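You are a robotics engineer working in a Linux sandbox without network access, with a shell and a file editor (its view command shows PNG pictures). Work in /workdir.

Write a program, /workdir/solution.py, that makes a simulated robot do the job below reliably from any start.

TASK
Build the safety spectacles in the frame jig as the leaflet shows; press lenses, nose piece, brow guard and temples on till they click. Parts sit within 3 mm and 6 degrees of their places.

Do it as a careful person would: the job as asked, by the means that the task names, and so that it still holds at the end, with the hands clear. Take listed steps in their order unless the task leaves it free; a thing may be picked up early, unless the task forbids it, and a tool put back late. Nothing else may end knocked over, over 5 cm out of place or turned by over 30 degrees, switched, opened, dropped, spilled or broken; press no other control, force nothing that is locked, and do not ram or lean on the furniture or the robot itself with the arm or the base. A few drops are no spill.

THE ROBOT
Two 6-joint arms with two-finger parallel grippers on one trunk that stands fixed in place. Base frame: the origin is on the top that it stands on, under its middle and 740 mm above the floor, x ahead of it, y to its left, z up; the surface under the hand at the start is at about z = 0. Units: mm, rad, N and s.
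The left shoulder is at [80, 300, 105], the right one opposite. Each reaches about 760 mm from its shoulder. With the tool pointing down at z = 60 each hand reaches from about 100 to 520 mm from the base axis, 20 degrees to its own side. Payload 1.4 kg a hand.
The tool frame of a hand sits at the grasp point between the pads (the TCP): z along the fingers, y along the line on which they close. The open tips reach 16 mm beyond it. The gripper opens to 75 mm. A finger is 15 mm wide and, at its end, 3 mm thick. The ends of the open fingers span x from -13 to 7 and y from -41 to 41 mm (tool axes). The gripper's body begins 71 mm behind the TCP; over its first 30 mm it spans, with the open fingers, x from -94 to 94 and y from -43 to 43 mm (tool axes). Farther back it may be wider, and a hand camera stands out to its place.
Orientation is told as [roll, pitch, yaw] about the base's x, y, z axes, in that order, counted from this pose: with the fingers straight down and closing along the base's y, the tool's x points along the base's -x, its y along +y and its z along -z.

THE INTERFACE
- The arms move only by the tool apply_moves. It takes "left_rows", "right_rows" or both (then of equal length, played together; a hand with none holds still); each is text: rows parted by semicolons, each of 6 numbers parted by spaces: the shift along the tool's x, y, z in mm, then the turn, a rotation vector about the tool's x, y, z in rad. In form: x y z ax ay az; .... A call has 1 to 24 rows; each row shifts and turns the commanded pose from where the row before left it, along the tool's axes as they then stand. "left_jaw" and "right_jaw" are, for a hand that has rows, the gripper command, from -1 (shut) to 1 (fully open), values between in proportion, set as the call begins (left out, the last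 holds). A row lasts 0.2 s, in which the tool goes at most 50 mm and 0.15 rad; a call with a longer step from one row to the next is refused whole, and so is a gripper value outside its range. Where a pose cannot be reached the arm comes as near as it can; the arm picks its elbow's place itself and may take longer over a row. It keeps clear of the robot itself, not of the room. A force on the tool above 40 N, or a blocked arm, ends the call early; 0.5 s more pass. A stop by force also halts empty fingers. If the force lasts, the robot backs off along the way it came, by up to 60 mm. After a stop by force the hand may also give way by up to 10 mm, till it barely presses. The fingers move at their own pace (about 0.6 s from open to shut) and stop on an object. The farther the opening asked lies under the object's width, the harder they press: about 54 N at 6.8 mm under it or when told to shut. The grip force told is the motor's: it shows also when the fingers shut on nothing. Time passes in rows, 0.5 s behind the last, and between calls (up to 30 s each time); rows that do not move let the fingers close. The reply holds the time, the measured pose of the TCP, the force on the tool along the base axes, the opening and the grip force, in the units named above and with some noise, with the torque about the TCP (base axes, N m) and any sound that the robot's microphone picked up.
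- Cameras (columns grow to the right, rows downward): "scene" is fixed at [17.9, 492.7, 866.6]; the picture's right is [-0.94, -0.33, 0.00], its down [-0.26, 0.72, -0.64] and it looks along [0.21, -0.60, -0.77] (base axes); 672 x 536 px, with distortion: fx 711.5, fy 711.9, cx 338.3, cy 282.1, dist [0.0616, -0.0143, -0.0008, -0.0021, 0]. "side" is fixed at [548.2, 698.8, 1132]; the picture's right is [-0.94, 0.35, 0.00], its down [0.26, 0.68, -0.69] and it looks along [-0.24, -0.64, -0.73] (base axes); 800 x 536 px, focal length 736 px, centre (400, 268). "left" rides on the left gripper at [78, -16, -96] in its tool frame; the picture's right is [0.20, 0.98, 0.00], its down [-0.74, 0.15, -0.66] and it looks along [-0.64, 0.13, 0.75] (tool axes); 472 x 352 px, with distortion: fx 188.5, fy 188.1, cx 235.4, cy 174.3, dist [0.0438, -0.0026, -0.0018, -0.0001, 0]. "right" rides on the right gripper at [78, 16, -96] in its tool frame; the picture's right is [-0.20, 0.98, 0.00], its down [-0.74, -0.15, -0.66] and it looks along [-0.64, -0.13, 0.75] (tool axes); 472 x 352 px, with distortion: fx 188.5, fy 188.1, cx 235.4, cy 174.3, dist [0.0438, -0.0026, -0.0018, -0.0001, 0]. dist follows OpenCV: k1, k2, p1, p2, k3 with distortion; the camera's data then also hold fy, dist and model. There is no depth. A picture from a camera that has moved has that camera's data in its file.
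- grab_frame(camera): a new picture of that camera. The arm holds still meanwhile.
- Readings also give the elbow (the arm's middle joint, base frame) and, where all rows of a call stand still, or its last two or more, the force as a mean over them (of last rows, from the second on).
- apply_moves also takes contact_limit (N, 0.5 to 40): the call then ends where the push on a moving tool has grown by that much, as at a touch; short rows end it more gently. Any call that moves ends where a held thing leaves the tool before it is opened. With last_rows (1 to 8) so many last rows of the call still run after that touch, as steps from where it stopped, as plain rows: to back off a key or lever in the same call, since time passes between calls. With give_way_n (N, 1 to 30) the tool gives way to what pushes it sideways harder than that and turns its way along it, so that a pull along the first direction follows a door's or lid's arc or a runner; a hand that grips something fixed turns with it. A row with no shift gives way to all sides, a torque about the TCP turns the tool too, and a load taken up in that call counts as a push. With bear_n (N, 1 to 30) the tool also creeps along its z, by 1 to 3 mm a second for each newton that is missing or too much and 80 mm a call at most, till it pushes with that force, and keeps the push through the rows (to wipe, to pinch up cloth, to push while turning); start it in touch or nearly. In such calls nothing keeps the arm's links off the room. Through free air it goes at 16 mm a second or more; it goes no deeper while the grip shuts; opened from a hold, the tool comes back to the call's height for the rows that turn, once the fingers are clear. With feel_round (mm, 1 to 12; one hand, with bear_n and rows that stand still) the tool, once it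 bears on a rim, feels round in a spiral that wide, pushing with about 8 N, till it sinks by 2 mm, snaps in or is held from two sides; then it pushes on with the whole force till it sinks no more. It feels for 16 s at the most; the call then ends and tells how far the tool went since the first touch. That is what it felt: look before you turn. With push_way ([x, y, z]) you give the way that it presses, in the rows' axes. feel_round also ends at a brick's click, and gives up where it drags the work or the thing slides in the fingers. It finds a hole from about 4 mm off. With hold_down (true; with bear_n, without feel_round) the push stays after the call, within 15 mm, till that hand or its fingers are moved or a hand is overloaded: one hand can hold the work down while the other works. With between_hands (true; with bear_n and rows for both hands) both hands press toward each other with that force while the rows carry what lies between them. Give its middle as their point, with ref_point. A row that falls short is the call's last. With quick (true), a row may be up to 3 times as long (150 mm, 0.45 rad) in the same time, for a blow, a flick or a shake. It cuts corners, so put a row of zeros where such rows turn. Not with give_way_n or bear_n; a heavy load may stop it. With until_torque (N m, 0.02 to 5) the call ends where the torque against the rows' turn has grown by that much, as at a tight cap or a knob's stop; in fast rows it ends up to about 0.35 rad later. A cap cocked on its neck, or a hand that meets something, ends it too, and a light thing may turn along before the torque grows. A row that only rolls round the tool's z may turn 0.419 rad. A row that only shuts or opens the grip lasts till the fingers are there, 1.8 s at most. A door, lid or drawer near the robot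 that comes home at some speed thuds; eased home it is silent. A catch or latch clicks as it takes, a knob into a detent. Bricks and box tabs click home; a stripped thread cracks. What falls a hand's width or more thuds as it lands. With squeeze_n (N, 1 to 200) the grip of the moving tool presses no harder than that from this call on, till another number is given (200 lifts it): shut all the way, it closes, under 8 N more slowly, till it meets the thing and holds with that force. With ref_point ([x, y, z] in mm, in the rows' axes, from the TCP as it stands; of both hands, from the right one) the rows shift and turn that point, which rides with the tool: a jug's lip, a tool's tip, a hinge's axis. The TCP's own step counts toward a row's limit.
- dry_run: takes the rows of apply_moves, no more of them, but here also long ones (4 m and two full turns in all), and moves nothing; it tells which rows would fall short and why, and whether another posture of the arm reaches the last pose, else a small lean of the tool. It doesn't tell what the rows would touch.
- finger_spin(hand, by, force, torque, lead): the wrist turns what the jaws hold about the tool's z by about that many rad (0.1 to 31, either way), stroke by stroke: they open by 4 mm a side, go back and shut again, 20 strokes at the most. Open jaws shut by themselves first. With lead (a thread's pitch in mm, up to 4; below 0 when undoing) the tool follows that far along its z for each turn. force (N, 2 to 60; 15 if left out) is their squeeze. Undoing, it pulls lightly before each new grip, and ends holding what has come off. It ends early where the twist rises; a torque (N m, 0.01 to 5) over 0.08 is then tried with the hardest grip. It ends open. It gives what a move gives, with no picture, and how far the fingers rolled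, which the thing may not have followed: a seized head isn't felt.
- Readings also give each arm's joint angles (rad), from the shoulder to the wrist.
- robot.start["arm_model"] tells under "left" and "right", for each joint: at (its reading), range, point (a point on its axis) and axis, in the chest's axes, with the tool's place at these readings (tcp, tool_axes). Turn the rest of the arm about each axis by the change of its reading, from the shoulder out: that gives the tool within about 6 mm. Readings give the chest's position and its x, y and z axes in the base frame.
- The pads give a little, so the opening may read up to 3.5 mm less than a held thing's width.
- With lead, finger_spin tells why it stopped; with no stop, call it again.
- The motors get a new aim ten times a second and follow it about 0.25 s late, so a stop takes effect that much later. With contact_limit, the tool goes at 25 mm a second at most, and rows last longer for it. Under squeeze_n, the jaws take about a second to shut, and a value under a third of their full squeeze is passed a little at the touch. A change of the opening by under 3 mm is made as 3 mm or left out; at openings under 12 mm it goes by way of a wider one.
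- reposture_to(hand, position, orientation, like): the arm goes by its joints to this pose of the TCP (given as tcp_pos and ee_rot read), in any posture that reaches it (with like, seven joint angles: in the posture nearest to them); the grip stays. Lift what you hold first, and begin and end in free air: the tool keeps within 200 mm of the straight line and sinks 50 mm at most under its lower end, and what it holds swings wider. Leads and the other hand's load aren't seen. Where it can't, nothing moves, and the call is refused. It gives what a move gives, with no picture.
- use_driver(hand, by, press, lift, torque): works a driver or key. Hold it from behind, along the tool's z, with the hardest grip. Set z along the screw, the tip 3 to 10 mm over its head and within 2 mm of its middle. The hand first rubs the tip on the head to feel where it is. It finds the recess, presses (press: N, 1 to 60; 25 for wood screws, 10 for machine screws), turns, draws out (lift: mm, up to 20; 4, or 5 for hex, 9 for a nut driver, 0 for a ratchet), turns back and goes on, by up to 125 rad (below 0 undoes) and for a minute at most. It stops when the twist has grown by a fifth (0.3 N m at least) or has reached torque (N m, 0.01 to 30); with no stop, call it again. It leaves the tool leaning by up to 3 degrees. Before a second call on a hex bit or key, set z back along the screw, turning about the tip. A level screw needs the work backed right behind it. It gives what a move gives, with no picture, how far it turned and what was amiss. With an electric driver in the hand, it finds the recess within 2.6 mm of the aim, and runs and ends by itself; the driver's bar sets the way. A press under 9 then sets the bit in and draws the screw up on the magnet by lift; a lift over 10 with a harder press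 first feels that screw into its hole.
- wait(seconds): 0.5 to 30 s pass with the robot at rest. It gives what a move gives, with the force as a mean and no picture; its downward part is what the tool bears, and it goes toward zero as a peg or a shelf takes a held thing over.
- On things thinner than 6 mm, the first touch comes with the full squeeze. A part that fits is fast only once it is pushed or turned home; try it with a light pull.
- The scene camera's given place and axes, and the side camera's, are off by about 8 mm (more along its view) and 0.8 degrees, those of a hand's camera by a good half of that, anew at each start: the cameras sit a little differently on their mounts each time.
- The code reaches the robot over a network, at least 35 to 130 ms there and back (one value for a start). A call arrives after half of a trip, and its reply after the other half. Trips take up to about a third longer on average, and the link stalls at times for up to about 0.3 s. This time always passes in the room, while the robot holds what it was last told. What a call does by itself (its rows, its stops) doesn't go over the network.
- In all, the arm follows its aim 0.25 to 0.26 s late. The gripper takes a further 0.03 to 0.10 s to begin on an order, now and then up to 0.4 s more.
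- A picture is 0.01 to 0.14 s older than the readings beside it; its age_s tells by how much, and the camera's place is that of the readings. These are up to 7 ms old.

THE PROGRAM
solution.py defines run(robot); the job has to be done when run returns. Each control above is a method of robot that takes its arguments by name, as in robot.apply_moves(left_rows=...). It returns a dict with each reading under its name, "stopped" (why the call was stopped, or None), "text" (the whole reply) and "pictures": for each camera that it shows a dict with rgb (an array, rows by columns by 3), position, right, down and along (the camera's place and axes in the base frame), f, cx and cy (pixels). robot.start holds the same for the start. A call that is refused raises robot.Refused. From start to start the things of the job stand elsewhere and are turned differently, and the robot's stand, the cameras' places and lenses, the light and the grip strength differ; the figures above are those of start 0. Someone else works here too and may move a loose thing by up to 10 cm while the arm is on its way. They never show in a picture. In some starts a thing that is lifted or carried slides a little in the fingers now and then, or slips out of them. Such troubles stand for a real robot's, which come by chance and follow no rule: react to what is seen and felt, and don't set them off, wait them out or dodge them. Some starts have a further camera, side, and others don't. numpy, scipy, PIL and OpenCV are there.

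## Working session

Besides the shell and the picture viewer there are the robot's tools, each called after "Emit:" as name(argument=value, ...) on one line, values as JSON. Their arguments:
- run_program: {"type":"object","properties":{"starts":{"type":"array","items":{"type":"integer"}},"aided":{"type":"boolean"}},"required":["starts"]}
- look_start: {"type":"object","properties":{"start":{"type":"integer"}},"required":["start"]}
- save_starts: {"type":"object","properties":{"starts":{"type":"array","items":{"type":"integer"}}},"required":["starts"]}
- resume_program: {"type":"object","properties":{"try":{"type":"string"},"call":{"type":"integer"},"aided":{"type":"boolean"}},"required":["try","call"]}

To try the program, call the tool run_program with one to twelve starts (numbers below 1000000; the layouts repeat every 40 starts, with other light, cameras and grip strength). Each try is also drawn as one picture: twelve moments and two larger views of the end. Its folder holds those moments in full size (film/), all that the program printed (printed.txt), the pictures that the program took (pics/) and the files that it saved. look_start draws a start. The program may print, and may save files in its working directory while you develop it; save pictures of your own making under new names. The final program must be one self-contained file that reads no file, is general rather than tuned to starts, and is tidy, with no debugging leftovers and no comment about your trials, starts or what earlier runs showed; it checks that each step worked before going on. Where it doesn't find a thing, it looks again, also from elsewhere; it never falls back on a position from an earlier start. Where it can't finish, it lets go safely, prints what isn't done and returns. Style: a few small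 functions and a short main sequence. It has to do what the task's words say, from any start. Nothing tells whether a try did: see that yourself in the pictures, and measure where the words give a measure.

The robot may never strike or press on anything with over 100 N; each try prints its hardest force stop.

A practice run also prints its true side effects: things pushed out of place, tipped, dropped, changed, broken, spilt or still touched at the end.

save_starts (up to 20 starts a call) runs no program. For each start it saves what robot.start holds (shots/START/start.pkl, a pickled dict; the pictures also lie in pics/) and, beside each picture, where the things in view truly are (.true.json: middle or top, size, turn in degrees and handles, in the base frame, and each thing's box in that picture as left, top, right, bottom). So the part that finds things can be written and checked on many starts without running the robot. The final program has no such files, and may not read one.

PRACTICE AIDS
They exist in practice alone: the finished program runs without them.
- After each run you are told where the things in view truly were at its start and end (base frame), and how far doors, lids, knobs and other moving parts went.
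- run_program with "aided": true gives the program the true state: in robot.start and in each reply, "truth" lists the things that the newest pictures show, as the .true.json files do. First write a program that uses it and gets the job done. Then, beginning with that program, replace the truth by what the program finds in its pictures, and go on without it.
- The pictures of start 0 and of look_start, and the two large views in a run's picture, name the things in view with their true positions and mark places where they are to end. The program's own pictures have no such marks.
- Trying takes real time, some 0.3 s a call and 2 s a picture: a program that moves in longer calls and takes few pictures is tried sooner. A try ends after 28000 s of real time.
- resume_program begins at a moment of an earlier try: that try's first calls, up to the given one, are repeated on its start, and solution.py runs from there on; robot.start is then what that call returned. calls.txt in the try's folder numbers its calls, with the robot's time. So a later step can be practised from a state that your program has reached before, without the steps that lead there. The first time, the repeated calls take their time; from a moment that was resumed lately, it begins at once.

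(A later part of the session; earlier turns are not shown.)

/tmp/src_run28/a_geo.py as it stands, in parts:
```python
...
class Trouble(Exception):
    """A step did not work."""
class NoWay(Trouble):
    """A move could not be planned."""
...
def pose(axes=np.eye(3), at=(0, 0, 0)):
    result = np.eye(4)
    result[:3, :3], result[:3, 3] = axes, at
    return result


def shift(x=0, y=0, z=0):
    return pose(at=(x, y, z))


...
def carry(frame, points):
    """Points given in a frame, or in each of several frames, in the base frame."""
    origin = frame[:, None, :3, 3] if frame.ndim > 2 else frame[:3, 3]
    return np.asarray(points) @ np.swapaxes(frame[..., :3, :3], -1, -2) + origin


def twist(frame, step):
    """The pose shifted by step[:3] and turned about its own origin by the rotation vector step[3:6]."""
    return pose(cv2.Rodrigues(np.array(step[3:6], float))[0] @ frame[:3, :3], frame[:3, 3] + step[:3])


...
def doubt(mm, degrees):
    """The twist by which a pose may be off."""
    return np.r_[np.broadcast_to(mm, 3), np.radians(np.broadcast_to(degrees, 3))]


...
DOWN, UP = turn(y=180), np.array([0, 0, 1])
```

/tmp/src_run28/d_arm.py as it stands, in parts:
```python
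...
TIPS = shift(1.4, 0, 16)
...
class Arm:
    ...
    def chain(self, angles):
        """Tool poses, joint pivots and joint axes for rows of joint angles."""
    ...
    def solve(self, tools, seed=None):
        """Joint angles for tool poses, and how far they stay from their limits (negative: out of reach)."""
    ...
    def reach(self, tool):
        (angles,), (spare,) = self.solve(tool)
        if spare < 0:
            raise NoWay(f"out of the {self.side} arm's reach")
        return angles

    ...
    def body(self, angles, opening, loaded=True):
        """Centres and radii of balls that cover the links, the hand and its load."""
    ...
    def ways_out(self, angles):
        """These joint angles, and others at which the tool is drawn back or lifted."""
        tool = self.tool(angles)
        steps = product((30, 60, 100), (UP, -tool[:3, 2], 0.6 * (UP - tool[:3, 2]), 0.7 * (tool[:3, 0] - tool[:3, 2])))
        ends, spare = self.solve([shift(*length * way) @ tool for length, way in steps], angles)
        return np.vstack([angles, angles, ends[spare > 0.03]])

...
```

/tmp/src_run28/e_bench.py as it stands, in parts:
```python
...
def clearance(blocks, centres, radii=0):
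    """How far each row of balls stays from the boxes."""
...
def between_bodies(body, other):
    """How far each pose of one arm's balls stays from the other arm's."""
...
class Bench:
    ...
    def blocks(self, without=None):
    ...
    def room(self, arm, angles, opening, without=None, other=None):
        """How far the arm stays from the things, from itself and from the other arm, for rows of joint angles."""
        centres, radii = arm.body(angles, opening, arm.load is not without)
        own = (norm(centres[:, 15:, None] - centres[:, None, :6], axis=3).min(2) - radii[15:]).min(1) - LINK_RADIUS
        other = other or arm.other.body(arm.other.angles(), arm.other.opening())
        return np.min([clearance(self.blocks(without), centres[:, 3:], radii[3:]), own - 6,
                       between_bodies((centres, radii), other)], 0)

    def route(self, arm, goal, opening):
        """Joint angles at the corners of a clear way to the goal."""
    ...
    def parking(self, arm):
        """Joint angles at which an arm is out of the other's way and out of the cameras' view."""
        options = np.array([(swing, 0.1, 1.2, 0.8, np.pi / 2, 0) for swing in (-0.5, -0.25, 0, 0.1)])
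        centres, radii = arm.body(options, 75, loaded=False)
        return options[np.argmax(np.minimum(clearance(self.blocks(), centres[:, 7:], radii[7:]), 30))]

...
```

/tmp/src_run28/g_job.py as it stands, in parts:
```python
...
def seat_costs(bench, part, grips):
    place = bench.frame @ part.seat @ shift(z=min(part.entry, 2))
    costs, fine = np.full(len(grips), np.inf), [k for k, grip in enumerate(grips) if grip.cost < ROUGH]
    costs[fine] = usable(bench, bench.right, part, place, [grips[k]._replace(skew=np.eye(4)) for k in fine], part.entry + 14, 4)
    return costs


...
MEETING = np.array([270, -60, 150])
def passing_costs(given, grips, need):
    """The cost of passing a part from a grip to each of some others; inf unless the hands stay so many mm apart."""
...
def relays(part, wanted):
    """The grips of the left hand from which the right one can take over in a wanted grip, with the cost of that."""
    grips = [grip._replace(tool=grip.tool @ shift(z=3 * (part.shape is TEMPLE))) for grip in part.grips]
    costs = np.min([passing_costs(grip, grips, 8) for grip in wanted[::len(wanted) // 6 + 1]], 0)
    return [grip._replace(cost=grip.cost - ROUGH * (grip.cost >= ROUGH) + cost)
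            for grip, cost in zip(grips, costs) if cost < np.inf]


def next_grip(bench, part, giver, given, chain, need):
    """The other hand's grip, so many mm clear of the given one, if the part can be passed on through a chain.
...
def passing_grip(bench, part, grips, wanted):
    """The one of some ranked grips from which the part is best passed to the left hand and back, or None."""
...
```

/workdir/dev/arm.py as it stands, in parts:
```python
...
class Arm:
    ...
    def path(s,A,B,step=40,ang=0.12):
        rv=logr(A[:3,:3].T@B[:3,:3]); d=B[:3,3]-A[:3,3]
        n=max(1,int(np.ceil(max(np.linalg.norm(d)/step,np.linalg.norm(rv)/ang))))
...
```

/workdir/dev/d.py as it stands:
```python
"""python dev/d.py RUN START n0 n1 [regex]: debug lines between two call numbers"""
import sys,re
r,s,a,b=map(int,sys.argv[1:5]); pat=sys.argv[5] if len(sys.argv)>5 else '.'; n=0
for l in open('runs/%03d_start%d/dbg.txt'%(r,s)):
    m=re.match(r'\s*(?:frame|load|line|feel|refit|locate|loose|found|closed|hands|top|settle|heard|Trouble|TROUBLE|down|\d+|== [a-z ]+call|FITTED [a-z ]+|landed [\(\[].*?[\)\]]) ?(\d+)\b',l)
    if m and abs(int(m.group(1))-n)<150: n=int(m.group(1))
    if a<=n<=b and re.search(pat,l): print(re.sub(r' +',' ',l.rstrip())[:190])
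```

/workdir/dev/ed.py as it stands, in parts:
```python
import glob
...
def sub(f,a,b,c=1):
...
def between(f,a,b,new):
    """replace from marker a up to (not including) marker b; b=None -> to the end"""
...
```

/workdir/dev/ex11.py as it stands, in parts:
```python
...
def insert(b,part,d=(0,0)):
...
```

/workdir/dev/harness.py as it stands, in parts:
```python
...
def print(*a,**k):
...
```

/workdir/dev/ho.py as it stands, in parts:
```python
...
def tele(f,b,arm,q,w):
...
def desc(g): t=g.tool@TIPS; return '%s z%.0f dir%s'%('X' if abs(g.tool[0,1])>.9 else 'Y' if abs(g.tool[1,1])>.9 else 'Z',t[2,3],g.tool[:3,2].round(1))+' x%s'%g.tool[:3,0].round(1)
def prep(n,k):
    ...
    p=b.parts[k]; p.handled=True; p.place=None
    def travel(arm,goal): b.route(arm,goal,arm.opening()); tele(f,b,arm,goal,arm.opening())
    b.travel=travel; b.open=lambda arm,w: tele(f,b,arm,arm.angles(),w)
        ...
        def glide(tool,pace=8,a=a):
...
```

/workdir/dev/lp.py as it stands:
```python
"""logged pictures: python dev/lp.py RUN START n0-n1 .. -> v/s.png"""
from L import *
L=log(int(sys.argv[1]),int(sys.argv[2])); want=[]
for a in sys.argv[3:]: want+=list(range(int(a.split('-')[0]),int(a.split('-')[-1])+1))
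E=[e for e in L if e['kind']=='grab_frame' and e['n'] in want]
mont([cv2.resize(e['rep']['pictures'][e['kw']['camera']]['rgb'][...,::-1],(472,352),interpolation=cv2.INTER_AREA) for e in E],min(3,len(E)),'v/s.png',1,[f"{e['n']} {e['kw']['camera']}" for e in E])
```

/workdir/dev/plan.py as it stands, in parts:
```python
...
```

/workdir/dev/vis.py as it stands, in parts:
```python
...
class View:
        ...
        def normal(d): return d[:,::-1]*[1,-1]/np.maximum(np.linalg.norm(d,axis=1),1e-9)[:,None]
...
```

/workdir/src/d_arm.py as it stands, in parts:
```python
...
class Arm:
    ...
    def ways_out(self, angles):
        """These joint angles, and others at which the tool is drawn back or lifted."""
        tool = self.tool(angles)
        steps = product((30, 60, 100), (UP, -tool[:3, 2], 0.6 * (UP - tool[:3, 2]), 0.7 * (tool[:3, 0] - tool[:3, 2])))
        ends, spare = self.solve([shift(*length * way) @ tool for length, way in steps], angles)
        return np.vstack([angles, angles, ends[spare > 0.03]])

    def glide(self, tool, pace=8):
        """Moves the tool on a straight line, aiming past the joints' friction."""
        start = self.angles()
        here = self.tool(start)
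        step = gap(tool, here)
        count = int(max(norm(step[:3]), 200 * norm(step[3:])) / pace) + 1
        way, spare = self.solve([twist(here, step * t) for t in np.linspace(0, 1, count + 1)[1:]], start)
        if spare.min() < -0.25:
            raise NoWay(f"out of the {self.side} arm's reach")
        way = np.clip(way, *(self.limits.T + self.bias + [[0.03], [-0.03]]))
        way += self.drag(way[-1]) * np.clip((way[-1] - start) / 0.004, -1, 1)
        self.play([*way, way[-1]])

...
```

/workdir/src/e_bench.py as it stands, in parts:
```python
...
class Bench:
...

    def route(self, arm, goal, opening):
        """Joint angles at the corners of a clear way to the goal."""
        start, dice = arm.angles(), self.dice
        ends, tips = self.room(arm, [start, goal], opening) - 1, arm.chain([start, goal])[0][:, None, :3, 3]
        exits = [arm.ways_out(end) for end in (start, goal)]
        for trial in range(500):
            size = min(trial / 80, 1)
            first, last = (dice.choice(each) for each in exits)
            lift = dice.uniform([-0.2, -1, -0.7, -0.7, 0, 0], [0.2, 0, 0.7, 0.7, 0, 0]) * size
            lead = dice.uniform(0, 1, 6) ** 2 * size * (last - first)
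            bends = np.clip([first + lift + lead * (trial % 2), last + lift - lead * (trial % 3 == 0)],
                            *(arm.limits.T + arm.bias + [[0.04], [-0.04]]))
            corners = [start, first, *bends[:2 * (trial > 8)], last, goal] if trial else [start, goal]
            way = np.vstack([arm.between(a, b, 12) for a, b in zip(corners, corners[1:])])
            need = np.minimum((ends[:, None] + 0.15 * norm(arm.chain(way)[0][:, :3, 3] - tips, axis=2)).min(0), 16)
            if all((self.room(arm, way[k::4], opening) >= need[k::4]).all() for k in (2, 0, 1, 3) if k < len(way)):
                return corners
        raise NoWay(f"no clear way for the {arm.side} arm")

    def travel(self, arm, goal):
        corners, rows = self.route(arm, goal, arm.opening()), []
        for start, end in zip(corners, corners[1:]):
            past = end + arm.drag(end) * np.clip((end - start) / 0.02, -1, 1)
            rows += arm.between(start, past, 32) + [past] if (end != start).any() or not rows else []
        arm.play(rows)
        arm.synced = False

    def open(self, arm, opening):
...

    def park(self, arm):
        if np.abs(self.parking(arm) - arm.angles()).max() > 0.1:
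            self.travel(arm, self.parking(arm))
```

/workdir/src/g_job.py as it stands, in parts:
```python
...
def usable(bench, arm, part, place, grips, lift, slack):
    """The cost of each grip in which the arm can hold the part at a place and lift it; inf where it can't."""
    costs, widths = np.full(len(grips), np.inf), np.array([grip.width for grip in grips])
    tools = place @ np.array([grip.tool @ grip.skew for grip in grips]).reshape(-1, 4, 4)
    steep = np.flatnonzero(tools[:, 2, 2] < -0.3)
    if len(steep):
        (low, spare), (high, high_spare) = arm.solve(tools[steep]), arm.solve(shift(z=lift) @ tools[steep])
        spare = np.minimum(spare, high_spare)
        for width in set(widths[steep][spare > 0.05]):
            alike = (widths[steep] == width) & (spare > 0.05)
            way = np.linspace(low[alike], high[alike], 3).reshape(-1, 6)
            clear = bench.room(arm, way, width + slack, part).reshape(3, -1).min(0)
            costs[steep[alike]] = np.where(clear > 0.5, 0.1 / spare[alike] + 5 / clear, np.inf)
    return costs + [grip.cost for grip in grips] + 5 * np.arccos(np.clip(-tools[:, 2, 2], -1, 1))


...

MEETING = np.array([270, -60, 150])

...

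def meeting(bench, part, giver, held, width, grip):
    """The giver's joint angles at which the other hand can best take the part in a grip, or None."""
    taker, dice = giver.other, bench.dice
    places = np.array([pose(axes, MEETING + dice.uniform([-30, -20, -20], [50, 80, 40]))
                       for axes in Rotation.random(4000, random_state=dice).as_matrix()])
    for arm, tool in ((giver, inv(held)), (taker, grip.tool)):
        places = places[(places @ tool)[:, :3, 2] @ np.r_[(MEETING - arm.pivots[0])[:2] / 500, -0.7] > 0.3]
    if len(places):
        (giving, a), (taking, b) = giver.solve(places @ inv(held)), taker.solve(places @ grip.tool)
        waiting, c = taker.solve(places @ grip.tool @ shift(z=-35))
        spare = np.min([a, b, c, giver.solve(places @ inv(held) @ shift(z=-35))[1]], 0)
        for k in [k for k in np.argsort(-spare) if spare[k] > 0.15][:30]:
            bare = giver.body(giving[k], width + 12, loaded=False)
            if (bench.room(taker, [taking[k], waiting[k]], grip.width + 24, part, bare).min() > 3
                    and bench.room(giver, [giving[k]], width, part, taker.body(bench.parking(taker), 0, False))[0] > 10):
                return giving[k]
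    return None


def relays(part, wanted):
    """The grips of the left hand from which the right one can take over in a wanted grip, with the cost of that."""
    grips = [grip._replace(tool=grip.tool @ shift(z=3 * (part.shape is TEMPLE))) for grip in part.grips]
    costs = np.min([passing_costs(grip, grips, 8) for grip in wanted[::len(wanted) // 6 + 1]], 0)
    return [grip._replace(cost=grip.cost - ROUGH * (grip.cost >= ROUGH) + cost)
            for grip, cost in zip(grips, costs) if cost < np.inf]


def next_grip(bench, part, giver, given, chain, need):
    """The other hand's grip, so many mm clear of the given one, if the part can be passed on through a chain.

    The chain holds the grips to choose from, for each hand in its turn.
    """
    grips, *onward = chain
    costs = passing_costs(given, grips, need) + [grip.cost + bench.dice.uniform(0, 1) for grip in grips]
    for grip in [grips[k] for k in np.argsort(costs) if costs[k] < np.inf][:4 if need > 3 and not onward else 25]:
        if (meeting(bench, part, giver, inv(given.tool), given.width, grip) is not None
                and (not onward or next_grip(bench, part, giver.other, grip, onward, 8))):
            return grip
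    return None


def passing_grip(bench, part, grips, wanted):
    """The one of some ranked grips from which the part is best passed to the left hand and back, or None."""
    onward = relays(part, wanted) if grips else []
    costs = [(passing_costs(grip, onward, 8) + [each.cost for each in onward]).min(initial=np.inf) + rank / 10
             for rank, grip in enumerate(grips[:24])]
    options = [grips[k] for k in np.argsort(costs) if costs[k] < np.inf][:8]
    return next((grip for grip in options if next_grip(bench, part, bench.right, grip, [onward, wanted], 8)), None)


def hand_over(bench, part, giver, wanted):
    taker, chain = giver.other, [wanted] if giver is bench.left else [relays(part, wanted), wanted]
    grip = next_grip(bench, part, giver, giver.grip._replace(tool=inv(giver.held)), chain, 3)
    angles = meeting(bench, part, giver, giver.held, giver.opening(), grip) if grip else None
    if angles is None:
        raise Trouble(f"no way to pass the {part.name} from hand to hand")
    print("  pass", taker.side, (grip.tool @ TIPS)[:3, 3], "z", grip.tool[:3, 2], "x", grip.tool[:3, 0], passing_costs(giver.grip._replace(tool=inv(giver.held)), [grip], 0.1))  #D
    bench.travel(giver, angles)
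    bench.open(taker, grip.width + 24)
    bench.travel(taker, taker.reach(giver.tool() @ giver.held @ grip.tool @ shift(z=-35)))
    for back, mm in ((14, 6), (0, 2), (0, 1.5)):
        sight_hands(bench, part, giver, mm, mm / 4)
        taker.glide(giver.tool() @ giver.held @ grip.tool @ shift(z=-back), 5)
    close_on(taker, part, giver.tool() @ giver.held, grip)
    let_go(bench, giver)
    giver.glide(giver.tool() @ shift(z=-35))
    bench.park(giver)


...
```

```bash
cd /workdir && cat > /tmp/e.py <<'E'
import sys; sys.path.insert(0,'/workdir/dev')
from ed import *
between('g_job','def meeting(','def relays(','''def standoff(part, grip):
    """The step back from a grip that takes the fingers clear of the part."""
    x, _, z = carry(inv(grip.tool @ TIPS), part.shape.points).T
    return shift(z=min(z[abs(x) < 25].min(initial=0) - 12, -35))


def meeting(bench, part, giver, given, grip):
    """The giver's joint angles at which the other hand can well take the part in a grip, or None."""
    taker, dice = giver.other, bench.dice
    hands = [(arm, each.tool @ back) for arm, each in ((giver, given), (taker, grip))
             for back in (np.eye(4), standoff(part, each))]
    places = np.array([pose(axes, dice.uniform(*MEETING)) for axes in Rotation.random(1500, random_state=dice).as_matrix()])
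    places = places[np.argsort(-np.min([(places @ tool)[:, :3, 2] @ (np.mean(MEETING, 0) - arm.pivots[0] - 500 * UP)
                                        for arm, tool in hands], 0))[:300]]
    for enough in (0.35, 0.25, 0.2, 0.12):
        (giving, _, taking, waiting), spares = zip(*(arm.solve(places @ tool) for arm, tool in hands))
        spare = np.min(spares, 0)
        best = np.argsort(-spare)[:10]
        for k in best[spare[best] > enough]:
            bare = giver.body(giving[k], given.width + 12, loaded=False)
            if (bench.room(taker, [taking[k], waiting[k]], grip.width + 24, part, bare).min() > 3
                    and bench.room(giver, [giving[k]], given.width, part, bench.parked(taker))[0] > 10):
                return giving[k]
            spare[k] = 0
        places = np.array([twist(places[k], dice.normal(0, doubt(20, 14)) * share)
                           for k in np.argsort(-spare)[:10] for share in np.linspace(0, 1.2, 15)])
        places[:, :3, 3] = np.clip(places[:, :3, 3], *MEETING)
    return None


''')
sub('g_job','MEETING = np.array([270, -60, 150])','MEETING = [240, -80, 130], [320, 20, 190]  # corners of the space in which parts pass from hand to hand')
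between('g_job','def next_grip(','def passing_grip(','''def next_pass(bench, part, giver, given, chain, need):
    """The other hand's grip, so many mm clear of the given one, and the giver's joint angles for it; or None.

    The chain holds the grips to choose from, for each hand in its turn; the part must be able to pass through it all.
    """
    grips, *onward = chain
    costs = passing_costs(given, grips, need) + [grip.cost + bench.dice.uniform(0, 1) for grip in grips]
    for grip in [grips[k] for k in np.argsort(costs) if costs[k] < np.inf][:4 if need > 3 and not onward else 25]:
        angles = meeting(bench, part, giver, given, grip)
        if angles is not None and (not onward or next_pass(bench, part, giver.other, grip, onward, 8)):
            return grip, angles
    return None


''')
sub('g_job','if next_grip(bench, part, bench.right, grip','if next_pass(bench, part, bench.right, grip')
between('g_job','    grip = next_grip(bench, part, giver, giver.grip','    print("  pass"','''    given = giver.grip._replace(tool=inv(giver.held))
    grip, angles = next_pass(bench, part, giver, given, chain, 3) or (None, None)
    if grip is None:
        raise Trouble(f"no way to pass the {part.name} from hand to hand")
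''')
sub('g_job','taker.reach(giver.tool() @ giver.held @ grip.tool @ shift(z=-35))','taker.reach(giver.tool() @ giver.held @ grip.tool @ standoff(part, grip))')
sub('g_job','''    giver.glide(giver.tool() @ shift(z=-35))
    bench.park(giver)''','''    giver.glide(giver.tool() @ standoff(part, given))
    bench.park(giver)''')
sub('g_job','clear = bench.room(arm, way, width + slack, part).reshape','clear = bench.room(arm, way, width + slack, part, bench.parked(arm.other)).reshape')
sub('e_bench','''    def park(self, arm):''','''    def parked(self, arm):
        return arm.body(self.parking(arm), 75, loaded=False)

    def park(self, arm):''')
E
python /tmp/e.py; (timeout 550 python dev/ho.py 6 6 8 > /tmp/a.txt 2>&1 &) ; timeout 550 python dev/ho.py 13 7 8; cat /tmp/a.txt
```

```text
left temple grips 572 10 50 best 99.0
  pass left [-3.  0. 22.] z [-1.  0. -0.] x [-0.  0.  1.] [1.54]
  pass right [ 0.  0. 60.] z [ 0.    0.5  -0.87] x [-0.   -0.87 -0.5 ] [1.52]
BAD 0 [141.   4.   6.] X z60 dir[-0.  -1.  -0.2] x[-0.   0.2 -1. ] -> Y z22 dir[-1.  0. -0.] x[-0.  0.  1.] no clear way for the right arm 47s
left temple grips 572 10 38 best 99.0
  pass left [ 2.95  0.   22.52] z [0.98 0.   0.17] x [-0.17  0.    0.98] [1.58]
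  pass right [ 0.  0. 60.] z [ 0.    0.34 -0.94] x [-0.   -0.94 -0.34] [1.47]
OK  1 [214. -39.  12.] X z60 dir[ 0.   0.8 -0.6] x[0.  0.6 0.8] -> Y z23 dir[1.  0.  0.2] x[-0.2  0.   1. ] -> X z60 dir[ 0.   0.3 -0.9] x[-0.  -0.9 -0.3] 14s
left temple grips 572 10 47 best 99.0
  pass left [-0.   -2.95 31.48] z [-0.   -0.98 -0.17] x [-0.   -0.17  0.98] [1.78]
  pass right [ 0.  0. 60.] z [ 0.    0.5  -0.87] x [-0.   -0.87 -0.5 ] [2.79]
OK  2 [210. -40.   3.] Y z70 dir[-1.  0. -0.] x[ 0.  0. -1.] -> X z31 dir[-0.  -1.  -0.2] x[-0.  -0.2  1. ] -> X z60 dir[ 0.   0.5 -0.9] x[-0.  -0.9 -0.5] 19s
left temple grips 572 10 41 best 99.0
  pass left [-0. -3. 32.] z [-0. -1. -0.] x [-0. -0.  1.] [1.71]
  pass right [ 0.  0. 45.] z [ 0.    0.77 -0.64] x [-0.   -0.64 -0.77] [12.39]
OK  3 [201.  12.   3.] Y z70 dir[1. 0. 0.] x[ 0.  0. -1.] -> X z32 dir[-0. -1. -0.] x[-0. -0.  1.] -> X z45 dir[ 0.   0.8 -0.6] x[-0.  -0.6 -0.8] 19s
left temple grips 572 10 23 best 99.0
  pass left [ 3.  0. 22.] z [1. 0. 0.] x [-0.  0.  1.] [1.57]
  pass right [ 0.  0. 60.] z [ 0.    0.34 -0.94] x [-0.   -0.94 -0.34] [1.5]
OK  0 [135. -15.   6.] X z60 dir[-0.  -1.  -0.2] x[-0.   0.2 -1. ] -> Y z22 dir[1. 0. 0.] x[-0.  0.  1.] -> X z60 dir[ 0.   0.3 -0.9] x[-0.  -0.9 -0.3] 23s
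left temple grips 572 10 37 best 99.0
  pass left [-3.  0. 22.] z [-1.  0. -0.] x [-0.  0.  1.] [2.28]
  pass right [ 0.  0. 60.] z [ 0.    0.34 -0.94] x [-0.   -0.94 -0.34] [1.36]
BAD 1 [215. -85.  12.] X z60 dir[ 0.   0.9 -0.5] x[-0.   0.5  0.9] -> Y z22 dir[-1.  0. -0.] x[-0.  0.  1.] no clear way for the right arm 52s
left temple grips 572 10 58 best 99.0
  pass left [-0.  0. 25.] z [-0.  0.  1.] x [1. 0. 0.] [1.11]
  pass right [ 0.  0. 60.] z [ 0.    0.34 -0.94] x [-0.   -0.94 -0.34] [3.82]
OK  2 [193. -79.   3.] Y z70 dir[-1.  0. -0.] x[ 0.  0. -1.] -> Y z25 dir[-0.  0.  1.] x[1. 0. 0.] -> X z60 dir[ 0.   0.3 -0.9] x[-0.  -0.9 -0.3] 39s
left temple grips 572 10 43 best 99.0
  pass left [-0.52  0.   24.95] z [-0.17  0.    0.98] x [0.98 0.   0.17] [1.22]
  pass right [ 0.  0. 60.] z [ 0.    0.5  -0.87] x [-0.   -0.87 -0.5 ] [3.6]
OK  3 [268. -79.   3.] Y z70 dir[1. 0. 0.] x[ 0.  0. -1.] -> Y z25 dir[-0.2  0.   1. ] x[1.  0.  0.2] -> X z60 dir[ 0.   0.5 -0.9] x[-0.  -0.9 -0.5] 19s
right temple grips 572 10 61 best 99.0
  pass left [-2.95  0.   22.52] z [-0.98  0.    0.17] x [0.17 0.   0.98] [1.97]
  pass right [ 0.  0. 60.] z [ 0.    0.17 -0.98] x [-0.   -0.98 -0.17] [1.43]
BAD 0 [109. 106.   6.] X z60 dir[-0.  -1.   0.2] x[-0.  -0.2 -1. ] -> Y z23 dir[-1.   0.   0.2] x[0.2 0.  1. ] no clear way for the right arm 52s
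right temple grips 572 10 43 best 99.0
  pass left [ 2.6  0.  23.5] z [0.87 0.   0.5 ] x [-0.5   0.    0.87] [2.06]
  pass right [ 0.  0. 60.] z [ 0.    0.17 -0.98] x [-0.   -0.98 -0.17] [2.]
OK  1 [163. -77.  12.] X z60 dir[0.  1.  0.2] x[ 0.   0.2 -1. ] -> Y z24 dir[0.9 0.  0.5] x[-0.5  0.   0.9] -> X z60 dir[ 0.   0.2 -1. ] x[-0.  -1.  -0.2] 18s
right temple grips 572 10 31 best 99.0
  pass left [ 2.6  0.  23.5] z [0.87 0.   0.5 ] x [-0.5   0.    0.87] [2.35]
BAD 2 [108.  76.   3.] Y z70 dir[-0.9  0.   0.3] x[-0.3  0.  -0.9] -> Y z24 dir[0.9 0.  0.5] x[-0.5  0.   0.9] no way to pass the right temple from hand to hand 18s
right temple grips 572 10 24 best 99.0
  pass left [-0.52  0.   24.95] z [-0.17  0.    0.98] x [-0.98  0.   -0.17] [1.76]
  pass right [ 0.  0. 45.] z [ 0.    0.64 -0.77] x [-0.   -0.77 -0.64] [4.17]
OK  3 [ 176. -156.    3.] Y z70 dir[1. 0. 0.] x[-0.  0.  1.] -> Y z25 dir[-0.2  0.   1. ] x[-1.   0.  -0.2] -> X z45 dir[ 0.   0.6 -0.8] x[-0.  -0.8 -0.6] 18s
right temple grips 572 10 83 best 99.0
  pass left [-2.95  0.   22.52] z [-0.98  0.    0.17] x [0.17 0.   0.98] [1.49]
  pass right [ 0.  0. 60.] z [ 0.    0.17 -0.98] x [-0.   -0.98 -0.17] [1.4]
OK  0 [ 187. -156.    6.] X z60 dir[-0.  -1.  -0.2] x[-0.   0.2 -1. ] -> Y z23 dir[-1.   0.   0.2] x[0.2 0.  1. ] -> X z60 dir[ 0.   0.2 -1. ] x[-0.  -1.  -0.2] 22s
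right temple grips 572 10 53 best 11.784697175793106
OK  1 [206. -83.  12.] X z60 dir[ 0.   0.9 -0.3] x[-0.  -0.3 -0.9] direct
right temple grips 572 10 36 best 99.0
  pass left [-0. -3. 32.] z [-0. -1. -0.] x [-0. -0.  1.] [1.74]
  pass right [ 0.  0. 60.] z [ 0.    0.17 -0.98] x [-0.   -0.98 -0.17] [2.01]
BAD 2 [161. -44.   3.] Y z70 dir[-1.  0. -0.] x[ 0.  0. -1.] -> X z32 dir[-0. -1. -0.] x[-0. -0.  1.] no clear way for the right arm 58s
right temple grips 572 10 48 best 99.0
  pass left [-0.   -2.82 20.97] z [-0.   -0.94 -0.34] x [-0.   -0.34  0.94] [1.6]
  pass right [ 0.  0. 45.] z [ 0.    0.64 -0.77] x [-0.   -0.77 -0.64] [3.91]
OK  3 [218. -30.   3.] Y z70 dir[1. 0. 0.] x[ 0.  0. -1.] -> X z21 dir[-0.  -0.9 -0.3] x[-0.  -0.3  0.9] -> X z45 dir[ 0.   0.6 -0.8] x[-0.  -0.8 -0.6] 28s
```

```bash
cd /workdir && cat > /tmp/t.py <<'E'
import sys; sys.path.insert(0,'dev')
from ho import *
f,b,p=prep(13,7)
wanted=[p.grips[j]._replace(cost=at[j]) for at in [seat_costs(b,p,p.grips)] for j in np.argsort(at) if at[j]<at.min()+2.5]
R=sorted(relays(p,wanted),key=lambda g:g.cost)
CASES=[]
for g in R[:10]:
    for a in (b.right,b.left): a.load=None; tele(f,b,a,b.parking(a),30)
    r=next_pass(b,p,b.left,g,[wanted],3)
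    if not r: print('none'); continue
    w,q=r; tele(f,b,b.left,q,g.width); b.left.load,b.left.grip,b.left.held=p,g,inv(g.tool); tele(f,b,b.right,b.parking(b.right),w.width+24)
    T=b.left.tool()@b.left.held@w.tool@standoff(p,w); goal=b.right.reach(T); t=time.time()
    CASES.append((q,g,w,goal))
    way=np.linspace(b.right.angles(),goal,12); c,rad=b.right.body(way,w.width+24)
    try: n=len(b.route(b.right,goal,w.width+24))
    except NoWay: n=-1
    print(desc(g),n,'%.1fs'%(time.time()-t),'L',q,'R',goal,len(b.right.ways_out(goal)))
    if n<0 or time.time()-t>3:
        print('   blocks',clearance(b.blocks(),c[:,3:],rad[3:]).round()); print('   other',between_bodies((c,rad),b.left.body(q,g.width)).round()); print('   all',b.room(b.right,way,w.width+24).round())
t=time.time(); b.room(b.right,way[:1],20); print(time.time()-t); t=time.time(); b.room(b.right,way,20); print(time.time()-t)
E
time python /tmp/t.py
```

```text
Y z22 dir[1. 0. 0.] x[-0.  0.  1.] 6 0.6s L [0.53 0.4  1.68 0.96 0.57 1.68] R [ 0.81 -0.41  1.77  1.15  1.77  1.32] 11
Y z22 dir[-1.  0. -0.] x[-0.  0.  1.] -1 39.2s L [ 0.46 -0.02  1.91  0.84  0.7   1.2 ] R [ 1.6  -0.32  1.79  1.14  2.2  -1.41] 11
   blocks [51. 81. 83. 84. 80. 74. 66. 57. 46. 35. 24. 14.]
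   other [318. 273. 229. 192. 142.  98.  67.  54.  31.  20.  13.  14.]
   all [51. 81. 83. 84. 80. 74. 66. 54. 31. 20. 13. 14.]
Y z23 dir[-1.   0.   0.2] x[0.2 0.  1. ] 2 0.2s L [0.43 0.35 1.65 1.02 0.54 0.64] R [ 1.43 -0.35  1.98  0.92  2.07 -1.54] 14
Y z23 dir[1.  0.  0.2] x[-0.2  0.   1. ] 4 0.4s L [0.39 0.24 1.92 0.84 0.55 1.84] R [ 0.77 -0.42  1.94  0.82  1.64  1.22] 14
Y z21 dir[ 1.   0.  -0.2] x[0.2 0.  1. ] 4 0.5s L [0.6  0.35 1.59 1.01 0.72 1.64] R [ 1.05 -0.4   1.71  1.28  2.05  1.52] 6
Y z21 dir[-1.   0.  -0.2] x[-0.2  0.   1. ] 2 0.2s L [0.53 0.19 1.86 0.74 0.71 1.34] R [ 1.09 -0.33  1.71  1.23  1.59 -1.67] 9
Y z23 dir[-0.9  0.   0.3] x[0.3 0.  0.9] -1 40.0s L [0.64 0.5  1.48 1.01 0.57 0.29] R [ 1.64 -0.28  2.34  0.73  2.47 -1.29] 14
   blocks [51. 81. 84. 85. 75. 55. 56. 62. 52. 35.  8. 11.]
   other [263. 218. 175. 125.  73.  46.   5.  10.  14.  16.  13.  14.]
   all [51. 81. 84. 85. 73. 46.  5. 10. 14. 16.  8. 11.]
Y z23 dir[0.9 0.  0.3] x[-0.3  0.   0.9] 4 0.2s L [0.63 0.44 1.36 1.08 0.68 1.78] R [ 0.24 -0.97  2.22  0.83  1.24  1.08] 12
Y z33 dir[-1.   0.   0.2] x[0.2 0.  1. ] -1 38.7s L [0.61 0.3  1.65 0.89 0.6  0.98] R [ 1.78 -0.33  2.    1.24  2.47 -0.99] 7
   blocks [51. 81. 84. 84. 80. 73. 64. 54. 42. 15. 10.  7.]
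   other [253. 210. 158. 114.  82.  38.  22.  22.  18.  -1.   3.  14.]
   all [51. 81. 84. 84. 80. 38. 22. 22. 18. -1.  3.  7.]
Y z33 dir[1.  0.  0.2] x[-0.2  0.   1. ] 6 10.0s L [0.51 0.29 1.69 1.07 0.5  1.85] R [ 1.21 -0.37  1.81  1.13  2.33  1.72] 8
   blocks [51. 80. 82. 81. 78. 72. 64. 54. 43. 31. 19.  6.]
   other [247. 202. 159.  66.  32.   8.  11.  21.  11.  -4.  -2.  18.]
   all [51. 80. 82. 66. 32.  8. 11. 21. 11. -4. -2.  6.]
0.0064373016357421875
0.02617478370666504
real	2m31.880s
user	2m31.281s
sys	0m0.546s
```

```bash
cd /workdir && cat > /tmp/e.py <<'E'
import sys; sys.path.insert(0,'/workdir/dev')
from ed import *
between('e_bench','    def route(','    def travel(','''    def route(self, arm, goal, opening):
        """Joint angles at the corners of a clear way to the goal. Ways branch out from both ends till two join."""
        start, dice = arm.angles(), self.dice
        ends, tips = self.room(arm, [start, goal], opening) - 1, arm.chain([start, goal])[0][:, None, :3, 3]

        def clear(one, other):
            way = np.array(arm.between(one, other, 12))
            need = np.minimum((ends[:, None] + 0.15 * norm(arm.chain(way)[0][:, :3, 3] - tips, axis=2)).min(0), 16)
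            return all((self.room(arm, way[k::4], opening) >= need[k::4]).all() for k in (2, 0, 1, 3) if k < len(way))

        if clear(start, goal):
            return [start, goal]
        trees, exits = ([[start]], [[goal]]), [list(dice.permutation(arm.ways_out(end))) for end in (start, goal)]
        for side in (0, 1) * 400:
            ways, onward = trees[side], trees[1 - side]
            way = ways[0 if exits[side] else dice.integers(len(ways))]
            lift = dice.uniform([-0.3, -1, -0.7, -0.7, -0.4, -0.4], [0.3, 0.2, 0.7, 0.7, 0.4, 0.4])
            step = (lift + dice.uniform(0, 1, 6) ** 2 * (onward[0][0] - way[-1])) * dice.uniform(0.1, 1)
            corner = exits[side].pop() if exits[side] else arm.within_limits(way[-1] + step)
            if clear(way[-1], corner):
                ways.append(way + [corner])
                for rest in sorted(onward, key=lambda rest: norm(rest[-1] - corner) * dice.uniform(1, 2))[:3]:
                    if clear(corner, rest[-1]):
                        return (ways[-1] + rest[::-1])[::1 - 2 * side]
        raise NoWay(f"no clear way for the {arm.side} arm")

''')
sub('d_arm','''        """These joint angles, and others at which the tool is drawn back or lifted."""''','''        """Joint angles at which the tool is drawn back or lifted from where it is at these."""''')
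sub('d_arm','''        return np.vstack([angles, angles, ends[spare > 0.03]])
''','''        return ends[spare > 0.03]

    def within_limits(self, angles):
        return np.clip(angles, *(self.limits.T + self.bias + [[0.035], [-0.035]]))
''')
sub('d_arm','way = np.clip(way, *(self.limits.T + self.bias + [[0.03], [-0.03]]))','way = self.within_limits(way)')
E
python /tmp/e.py; time python /tmp/t.py
```

```text
Y z22 dir[1. 0. 0.] x[-0.  0.  1.] 3 0.3s L [0.41 0.08 1.96 0.76 0.62 1.77] R [ 0.99 -0.34  1.69  1.06  1.89  1.22] 11
Y z22 dir[-1.  0. -0.] x[-0.  0.  1.] 3 0.4s L [0.4  0.1  1.79 0.88 0.65 1.13] R [ 1.45 -0.31  1.77  1.08  2.12 -1.56] 10
Y z23 dir[-1.   0.   0.2] x[0.2 0.  1. ] 2 0.2s L [0.46 0.18 1.81 1.04 0.55 0.78] R [ 1.52 -0.35  1.84  1.07  1.99 -1.43] 10
Y z23 dir[1.  0.  0.2] x[-0.2  0.   1. ] 2 0.1s L [0.45 0.23 1.87 1.   0.65 1.78] R [ 0.61 -0.55  2.09  0.8   1.37  1.22] 12
Y z21 dir[ 1.   0.  -0.2] x[0.2 0.  1. ] 4 0.3s L [0.44 0.25 1.81 0.91 0.69 1.71] R [ 0.88 -0.22  1.61  1.14  1.79  1.24] 9
Y z21 dir[-1.   0.  -0.2] x[-0.2  0.   1. ] 3 0.3s L [ 0.6  -0.07  2.07  0.48  0.88  1.38] R [ 1.69 -0.34  1.92  1.2   2.32 -1.26] 6
Y z23 dir[-0.9  0.   0.3] x[0.3 0.  0.9] -1 35.5s L [0.49 0.18 1.8  0.89 0.6  0.52] R [ 1.65 -0.33  2.34  0.5   2.48 -1.62] 12
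   blocks [51. 81. 84. 84. 80. 73. 65. 55. 43. 32.  9. 11.]
   other [317. 279. 232. 190. 135.  77.  42.  35.  31.  10.  10.   9.]
   all [51. 81. 84. 84. 80. 73. 42. 35. 31. 10.  9.  9.]
none
Y z33 dir[-1.   0.   0.2] x[0.2 0.  1. ] -1 39.0s L [0.49 0.02 2.02 0.58 0.7  0.6 ] R [ 1.63 -0.32  2.36  0.47  2.4  -1.63] 12
   blocks [51. 81. 84. 84. 81. 75. 66. 57. 46. 35. 10. 12.]
   other [331. 298. 250. 207. 156.  96.  51.  38.  34.  32.  23.  18.]
   all [51. 81. 84. 84. 81. 75. 51. 38. 34. 32. 10. 12.]
Y z33 dir[1.  0.  0.2] x[-0.2  0.   1. ] 3 0.3s L [0.4  0.23 1.79 1.   0.54 1.78] R [ 0.85 -0.4   1.82  0.93  1.75  1.29] 12
0.01019906997680664
0.037369728088378906
real	1m37.566s
user	1m36.680s
sys	0m0.138s
```

```bash
cd /workdir && cat > /tmp/e.py <<'E'
import sys; sys.path.insert(0,'/workdir/dev')
from ed import *
sub('g_job','''        spare = np.min(spares, 0)
        best = np.argsort(-spare)[:10]''','''        spare = np.min([*spares, 1.6 - giving[:, 0], 1.6 - waiting[:, 0]], 0)  # swung farther, an arm is by the mast
        best = np.argsort(-spare)[:10]''')
sub('g_job','MEETING = [240, -80, 130], [320, 20, 190]','MEETING = [240, -80, 130], [360, 50, 210]')
E
python /tmp/e.py; (timeout 570 python dev/ho.py 6 6 12 > /tmp/a.txt 2>&1 &) ; timeout 570 python dev/ho.py 13 7 12 | grep "^OK\|^BAD\|short" | cut -c1-190;  grep "^OK\|^BAD\|short" /tmp/a.txt | cut -c1-190
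```

```text
OK  0 [ 239. -170.    6.] X z60 dir[-0.  -1.  -0.2] x[-0.   0.2 -1. ] -> Y z23 dir[1.  0.  0.2] x[-0.2  0.   1. ] -> X z60 dir[ 0.   0.3 -0.9] x[-0.  -0.9 -0.3] 20s
OK  1 [ 114. -138.   12.] X z45 dir[ 0.   0.9 -0.5] x[-0.  -0.5 -0.9] direct
OK  2 [142. -71.   3.] Y z70 dir[-1.  0. -0.] x[-0.  0.  1.] -> Y z25 dir[-0.2  0.   1. ] x[1.  0.  0.2] -> X z60 dir[ 0.   0.3 -0.9] x[-0.  -0.9 -0.3] 21s
OK  3 [150. -60.   3.] Y z60 dir[1.  0.  0.2] x[ 0.2  0.  -1. ] -> Y z25 dir[-0.5  0.   0.9] x[-0.9  0.  -0.5] -> X z60 dir[ 0.   0.6 -0.8] x[-0.  -0.8 -0.6] 21s
OK  0 [ 203. -152.    6.] X z60 dir[-0.  -0.9 -0.3] x[-0.  -0.3  0.9] -> Y z23 dir[-1.   0.   0.2] x[0.2 0.  1. ] -> X z60 dir[ 0.   0.5 -0.9] x[-0.  -0.9 -0.5] 17s
OK  1 [210. -34.  12.] X z45 dir[ 0.   0.9 -0.3] x[-0.  -0.3 -0.9] direct
OK  2 [134. -98.   3.] Y z70 dir[-0.9  0.   0.3] x[-0.3  0.  -0.9] -> Y z24 dir[0.8 0.  0.6] x[-0.6  0.   0.8] -> X z60 dir[ 0.   0.3 -0.9] x[-0.  -0.9 -0.3] 16s
OK  3 [148.  28.   3.] Y z70 dir[1. 0. 0.] x[ 0.  0. -1.] -> X z32 dir[-0. -1. -0.] x[-0. -0.  1.] -> X z60 dir[ 0.   0.3 -0.9] x[-0.  -0.9 -0.3] 14s
OK  0 [ 194. -237.    6.] X z70 dir[-0. -1. -0.] x[-0. -0.  1.] -> Y z24 dir[0.9 0.  0.5] x[-0.5  0.   0.9] -> X z60 dir[ 0.   0.3 -0.9] x[-0.  -0.9 -0.3] 19s
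OK  1 [ 189. -186.   12.] X z85 dir[ 0.   1.  -0.2] x[-0.   0.2  1. ] -> Y z23 dir[-1.   0.   0.2] x[0.2 0.  1. ] -> X z60 dir[ 0.   0.8 -0.6] x[-0.  -0.6 -0.8] 26s
OK  2 [209. -80.   3.] Y z70 dir[-1.  0. -0.] x[ 0.  0. -1.] -> X z32 dir[-0. -1. -0.] x[-0. -0.  1.] -> X z60 dir[ 0.   0.3 -0.9] x[-0.  -0.9 -0.3] 13s
OK  3 [182. -51.   3.] Y z70 dir[1. 0. 0.] x[ 0.  0. -1.] -> X z32 dir[-0. -1. -0.] x[-0. -0.  1.] -> X z60 dir[ 0.   0.3 -0.9] x[-0.  -0.9 -0.3] 15s
```

```bash
cd /workdir && sleep 45; grep "^OK\|^BAD\|short" /tmp/a.txt | cut -c1-60,130-220; (for s in 6 21 0; do timeout 250 python -u dev/ho.py $s 3 6; done > /tmp/b.txt 2>&1 &) ; python dev/d.py 28 13 122 260 "Trouble|found|locate|loose|pick|closed|grips|top " | cut -c1-170
```

```text
OK  0 [ 249. -142.    6.] X z60 dir[-0.  -0.8 -0.6] x[-0.  -.   0.3 -0.9] x[-0.  -0.9 -0.3] 25s
OK  1 [248. -63.  12.] X z45 dir[ 0.   0.9 -0.5] x[-0.  -0.5
OK  2 [ 199. -208.    3.] Y z70 dir[-1.   0.   0.2] x[0.2 0.0.9] x[-0.  -0.9 -0.3] 21s
OK  3 [169. -35.   3.] Y z70 dir[1. 0. 0.] x[-0.  0.  1.] ->0.9] x[-0.  -0.9 -0.5] 26s
OK  0 [ 173. -108.    6.] X z60 dir[-0.  -1.  -0.2] x[-0.   .   0.2 -1. ] x[-0.  -1.  -0.2] 18s
OK  1 [ 171. -126.   12.] X z60 dir[0. 1. 0.] x[ 0.  0. -1.]0.8] x[-0.  -0.8 -0.6] 23s
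OK  2 [ 224. -116.    3.] Y z70 dir[-1.  0. -0.] x[ 0.  0. - 0.5 -0.9] x[-0.  -0.9 -0.5] 16s
OK  3 [ 233. -126.    3.] Y z70 dir[1. 0. 0.] x[ 0.  0. -1.]5 -0.9] x[-0.  -0.9 -0.5] 19s
OK  0 [197. -86.   6.] X z60 dir[-0.  -0.9 -0.5] x[-0.  -0.5 0.6 -0.8] x[-0.  -0.8 -0.6] 24s
OK  1 [ 255. -367.   12.] X z60 dir[ 0.   1.  -0.2] x[-0.   .   0.6 -0.8] x[-0.  -0.8 -0.6] 29s
OK  2 [143. -74.   3.] Y z60 dir[-1.   0.   0.2] x[-0.2  0.  0.3 -0.9] x[-0.  -0.9 -0.3] 19s
OK  3 [196. -92.   3.] Y z70 dir[1. 0. 0.] x[ 0.  0. -1.] ->0.9] x[-0.  -0.9 -0.5] 17s
Trouble 122: right arm: dropped right lens at [321.11 107.7 112.1 ].
found 124 right lens [332.66 169.37 5.47] 0.62 0.105
locate 127 right lens 0.12/0.212/22 0.11/0.219/22 0.08/0.213/15 0.11/0.221/23 0.05/0.217/10
 loose 130 right lens 2 [310.57 109.24 14.36] [-0. 0. 1.] [0.07 0. 0.27 0.02] [7, 16, 4] [14, 13, 7, 12, 13]
locate 133 right lens 0.26/0.123/44 0.25/0.125/40 0.25/0.125/42 0.25/0.130/52 0.24/0.130/38 0.19/0.126/30 0.09/0.136/19 0.09/0.139/19 0.11/0.143/23 0.08/0.140/16
 loose 136 right lens 2 [311.29 108.01 9.73] [ 0.23 -0.29 0.93] [0.15 0. 0.39 0. ] [8, 20, 5] [37, 34, 27, 23, 20]
found 142 right lens [451.21 288.05 23.22] 0.56 0.095
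locate 145 right lens 0.42/0.069/87 0.36/0.064/75 0.26/0.064/55 0.18/0.051/37 0.23/0.076/49
 loose 148 right lens 2 [458.19 293.51 21.14] [-0.26 -0.12 -0.96] [0.49 0.47] [57, 71, 44] [98, 76, 60, 54, 53]
locate 151 right lens 0.77/0.090/152 0.74/0.088/124 0.78/0.087/141 0.79/0.088/162 0.65/0.089/110 0.48/0.103/100 0.44/0.101/91 0.42/0.100/86 0.33/0.093/67 0.37/0.097/76 0.
 loose 154 right lens 2 [419.7 369.14 6.41] [-0.02 -0.02 -1. ] [0.78 0.57] [184, 109, 192] [191, 127, 24, 23, 10]
right lens grips 720 10 0 best 99.0
right lens grips 1008 0 0 best 99.0
right lens grips 720 10 0 best 99.0
right lens grips 1008 0 0 best 99.0
Trouble 154: no way to grip the right lens.
locate 158 right lens 0.29/0.099/59 0.28/0.100/58 0.26/0.101/55 0.60/0.170/88 0.27/0.105/57 0.11/0.103/23 0.27/0.173/56 0.25/0.173/52 0.23/0.169/48 0.24/0.165/50 0.23/0.1
 loose 161 right lens 1 [450.67 298.11 25.27] [-0.01 -0.02 1. ] [0.32 0.37 0.63 0.14] [97, 43, 11] [38, 24, 24, 28, 46]
locate 164 right lens 0.57/0.086/115 0.36/0.071/75 0.43/0.071/88 0.35/0.084/73 0.39/0.096/78 0.34/0.083/70 0.44/0.095/84 0.35/0.078/73 0.33/0.084/65 0.30/0.091/56
 loose 167 right lens 2 [435.07 290.78 20.9 ] [0.06 0.03 1. ] [0.43 0. 0.49 0. ] [85, 79, 85] [87, 82, 75, 59, 59]
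found 171 right lens [447.53 295.73 3.38] 0.58 0.091
locate 174 right lens 0.47/0.105/98 0.47/0.115/98 0.46/0.101/89 0.50/0.109/103 0.35/0.096/60 0.47/0.122/95 0.44/0.117/92 0.44/0.107/91 0.39/0.128/73 0.36/0.126/70
 loose 177 right lens 1 [363.11 330.37 7.51] [ 0.22 0.15 -0.96] [0.59 0.04] [39, 34, 31] [74, 49, 46, 39, 49]
locate 180 right lens 0.42/0.093/87 0.37/0.092/76 0.35/0.092/73 0.22/0.091/47 0.12/0.093/25 0.05/0.224/10 0.03/0.224/6 0.04/0.228/8 0.04/0.231/8 0.01/0.234/3
 loose 184 right lens 1 [452.13 293.48 23.6 ] [-0.01 -0.03 1. ] [0.16 0.15 0.84 0.11] [24, 115, 48] [68, 50, 44, 65, 71]
found 188 right lens [332.19 166.03 2.31] 0.89 0.027
locate 191 right lens 0.27/0.101/56 0.27/0.105/56 0.20/0.111/41 0.17/0.109/36 0.18/0.116/37 0.31/0.136/64 0.21/0.138/44 0.19/0.134/40 0.19/0.134/40 0.11/0.135/23
 loose 194 right lens 1 [318.62 185.8 16.5 ] [ 0.01 -0.52 0.86] [0.62 0.18 0.26 0.25] [15, 36, 43] [93, 69, 40, 34, 32]
locate 197 right lens 0.95/0.017/200 0.96/0.056/203 0.68/0.023/144 0.26/0.052/54 0.21/0.048/44 0.34/0.164/61 0.34/0.173/61 0.31/0.171/54 0.33/0.171/57 0.31/0.177/58
 loose 200 right lens 2 [330.26 169.67 5.47] [-0.01 0.01 1. ] [0.94 0.98 0.79 0.99] [514, 513, 513] [531, 531, 12, 8, 4]
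right lens grips 720 10 20 best 14.255410258360143
 pick right lens [5. 0. 3.] z [ 0.08 0.34 -0.94] y [-0.98 0.19 -0.01] 35.8
 top 211 True 1.75
 closed 222 right 34.7 miss [-0.58 0.56 0.79 -0.12 0.58 -0.36]
Trouble 226: right arm: dropped right lens at [356.65 109.4 48.89].
found 231 right lens [356.49 118.38 8.19] 1.0 0.015
locate 234 right lens 0.96/0.050/195 0.94/0.086/192 0.41/0.057/85 0.39/0.057/82 0.44/0.058/92
 loose 237 right lens 2 [356.36 118.24 11.73] [-0. 0.01 1. ] [0.91 0.99 0.89 0.99] [532, 535, 536] [541, 541, 540, 537, 194]
right lens grips 720 10 3 best 99.0
 pick right lens [0. 0. 3.] z [ 0.19 -0.02 -0.98] y [-0.1 -1. -0. ] 47
 top 247 True 4.06
 closed 255 right 0.0 miss [-0.12 -0.59 -0.85 1.06 0.86 0.29]
Trouble 257: the fingers missed the right lens.
locate 260 right lens 0.69/0.088/144 0.41/0.097/86 0.32/0.108/68 0.28/0.108/59 0.29/0.118/60 0.26/0.193/49 0.24/0.188/45 0.20/0.186/37 0.25/0.200/48 0.26/0.193/50
```

```bash
cd /workdir && python dev/lp.py 28 13 124 127 130 133 191 194 197 234 260
```

```text
(no output)
```

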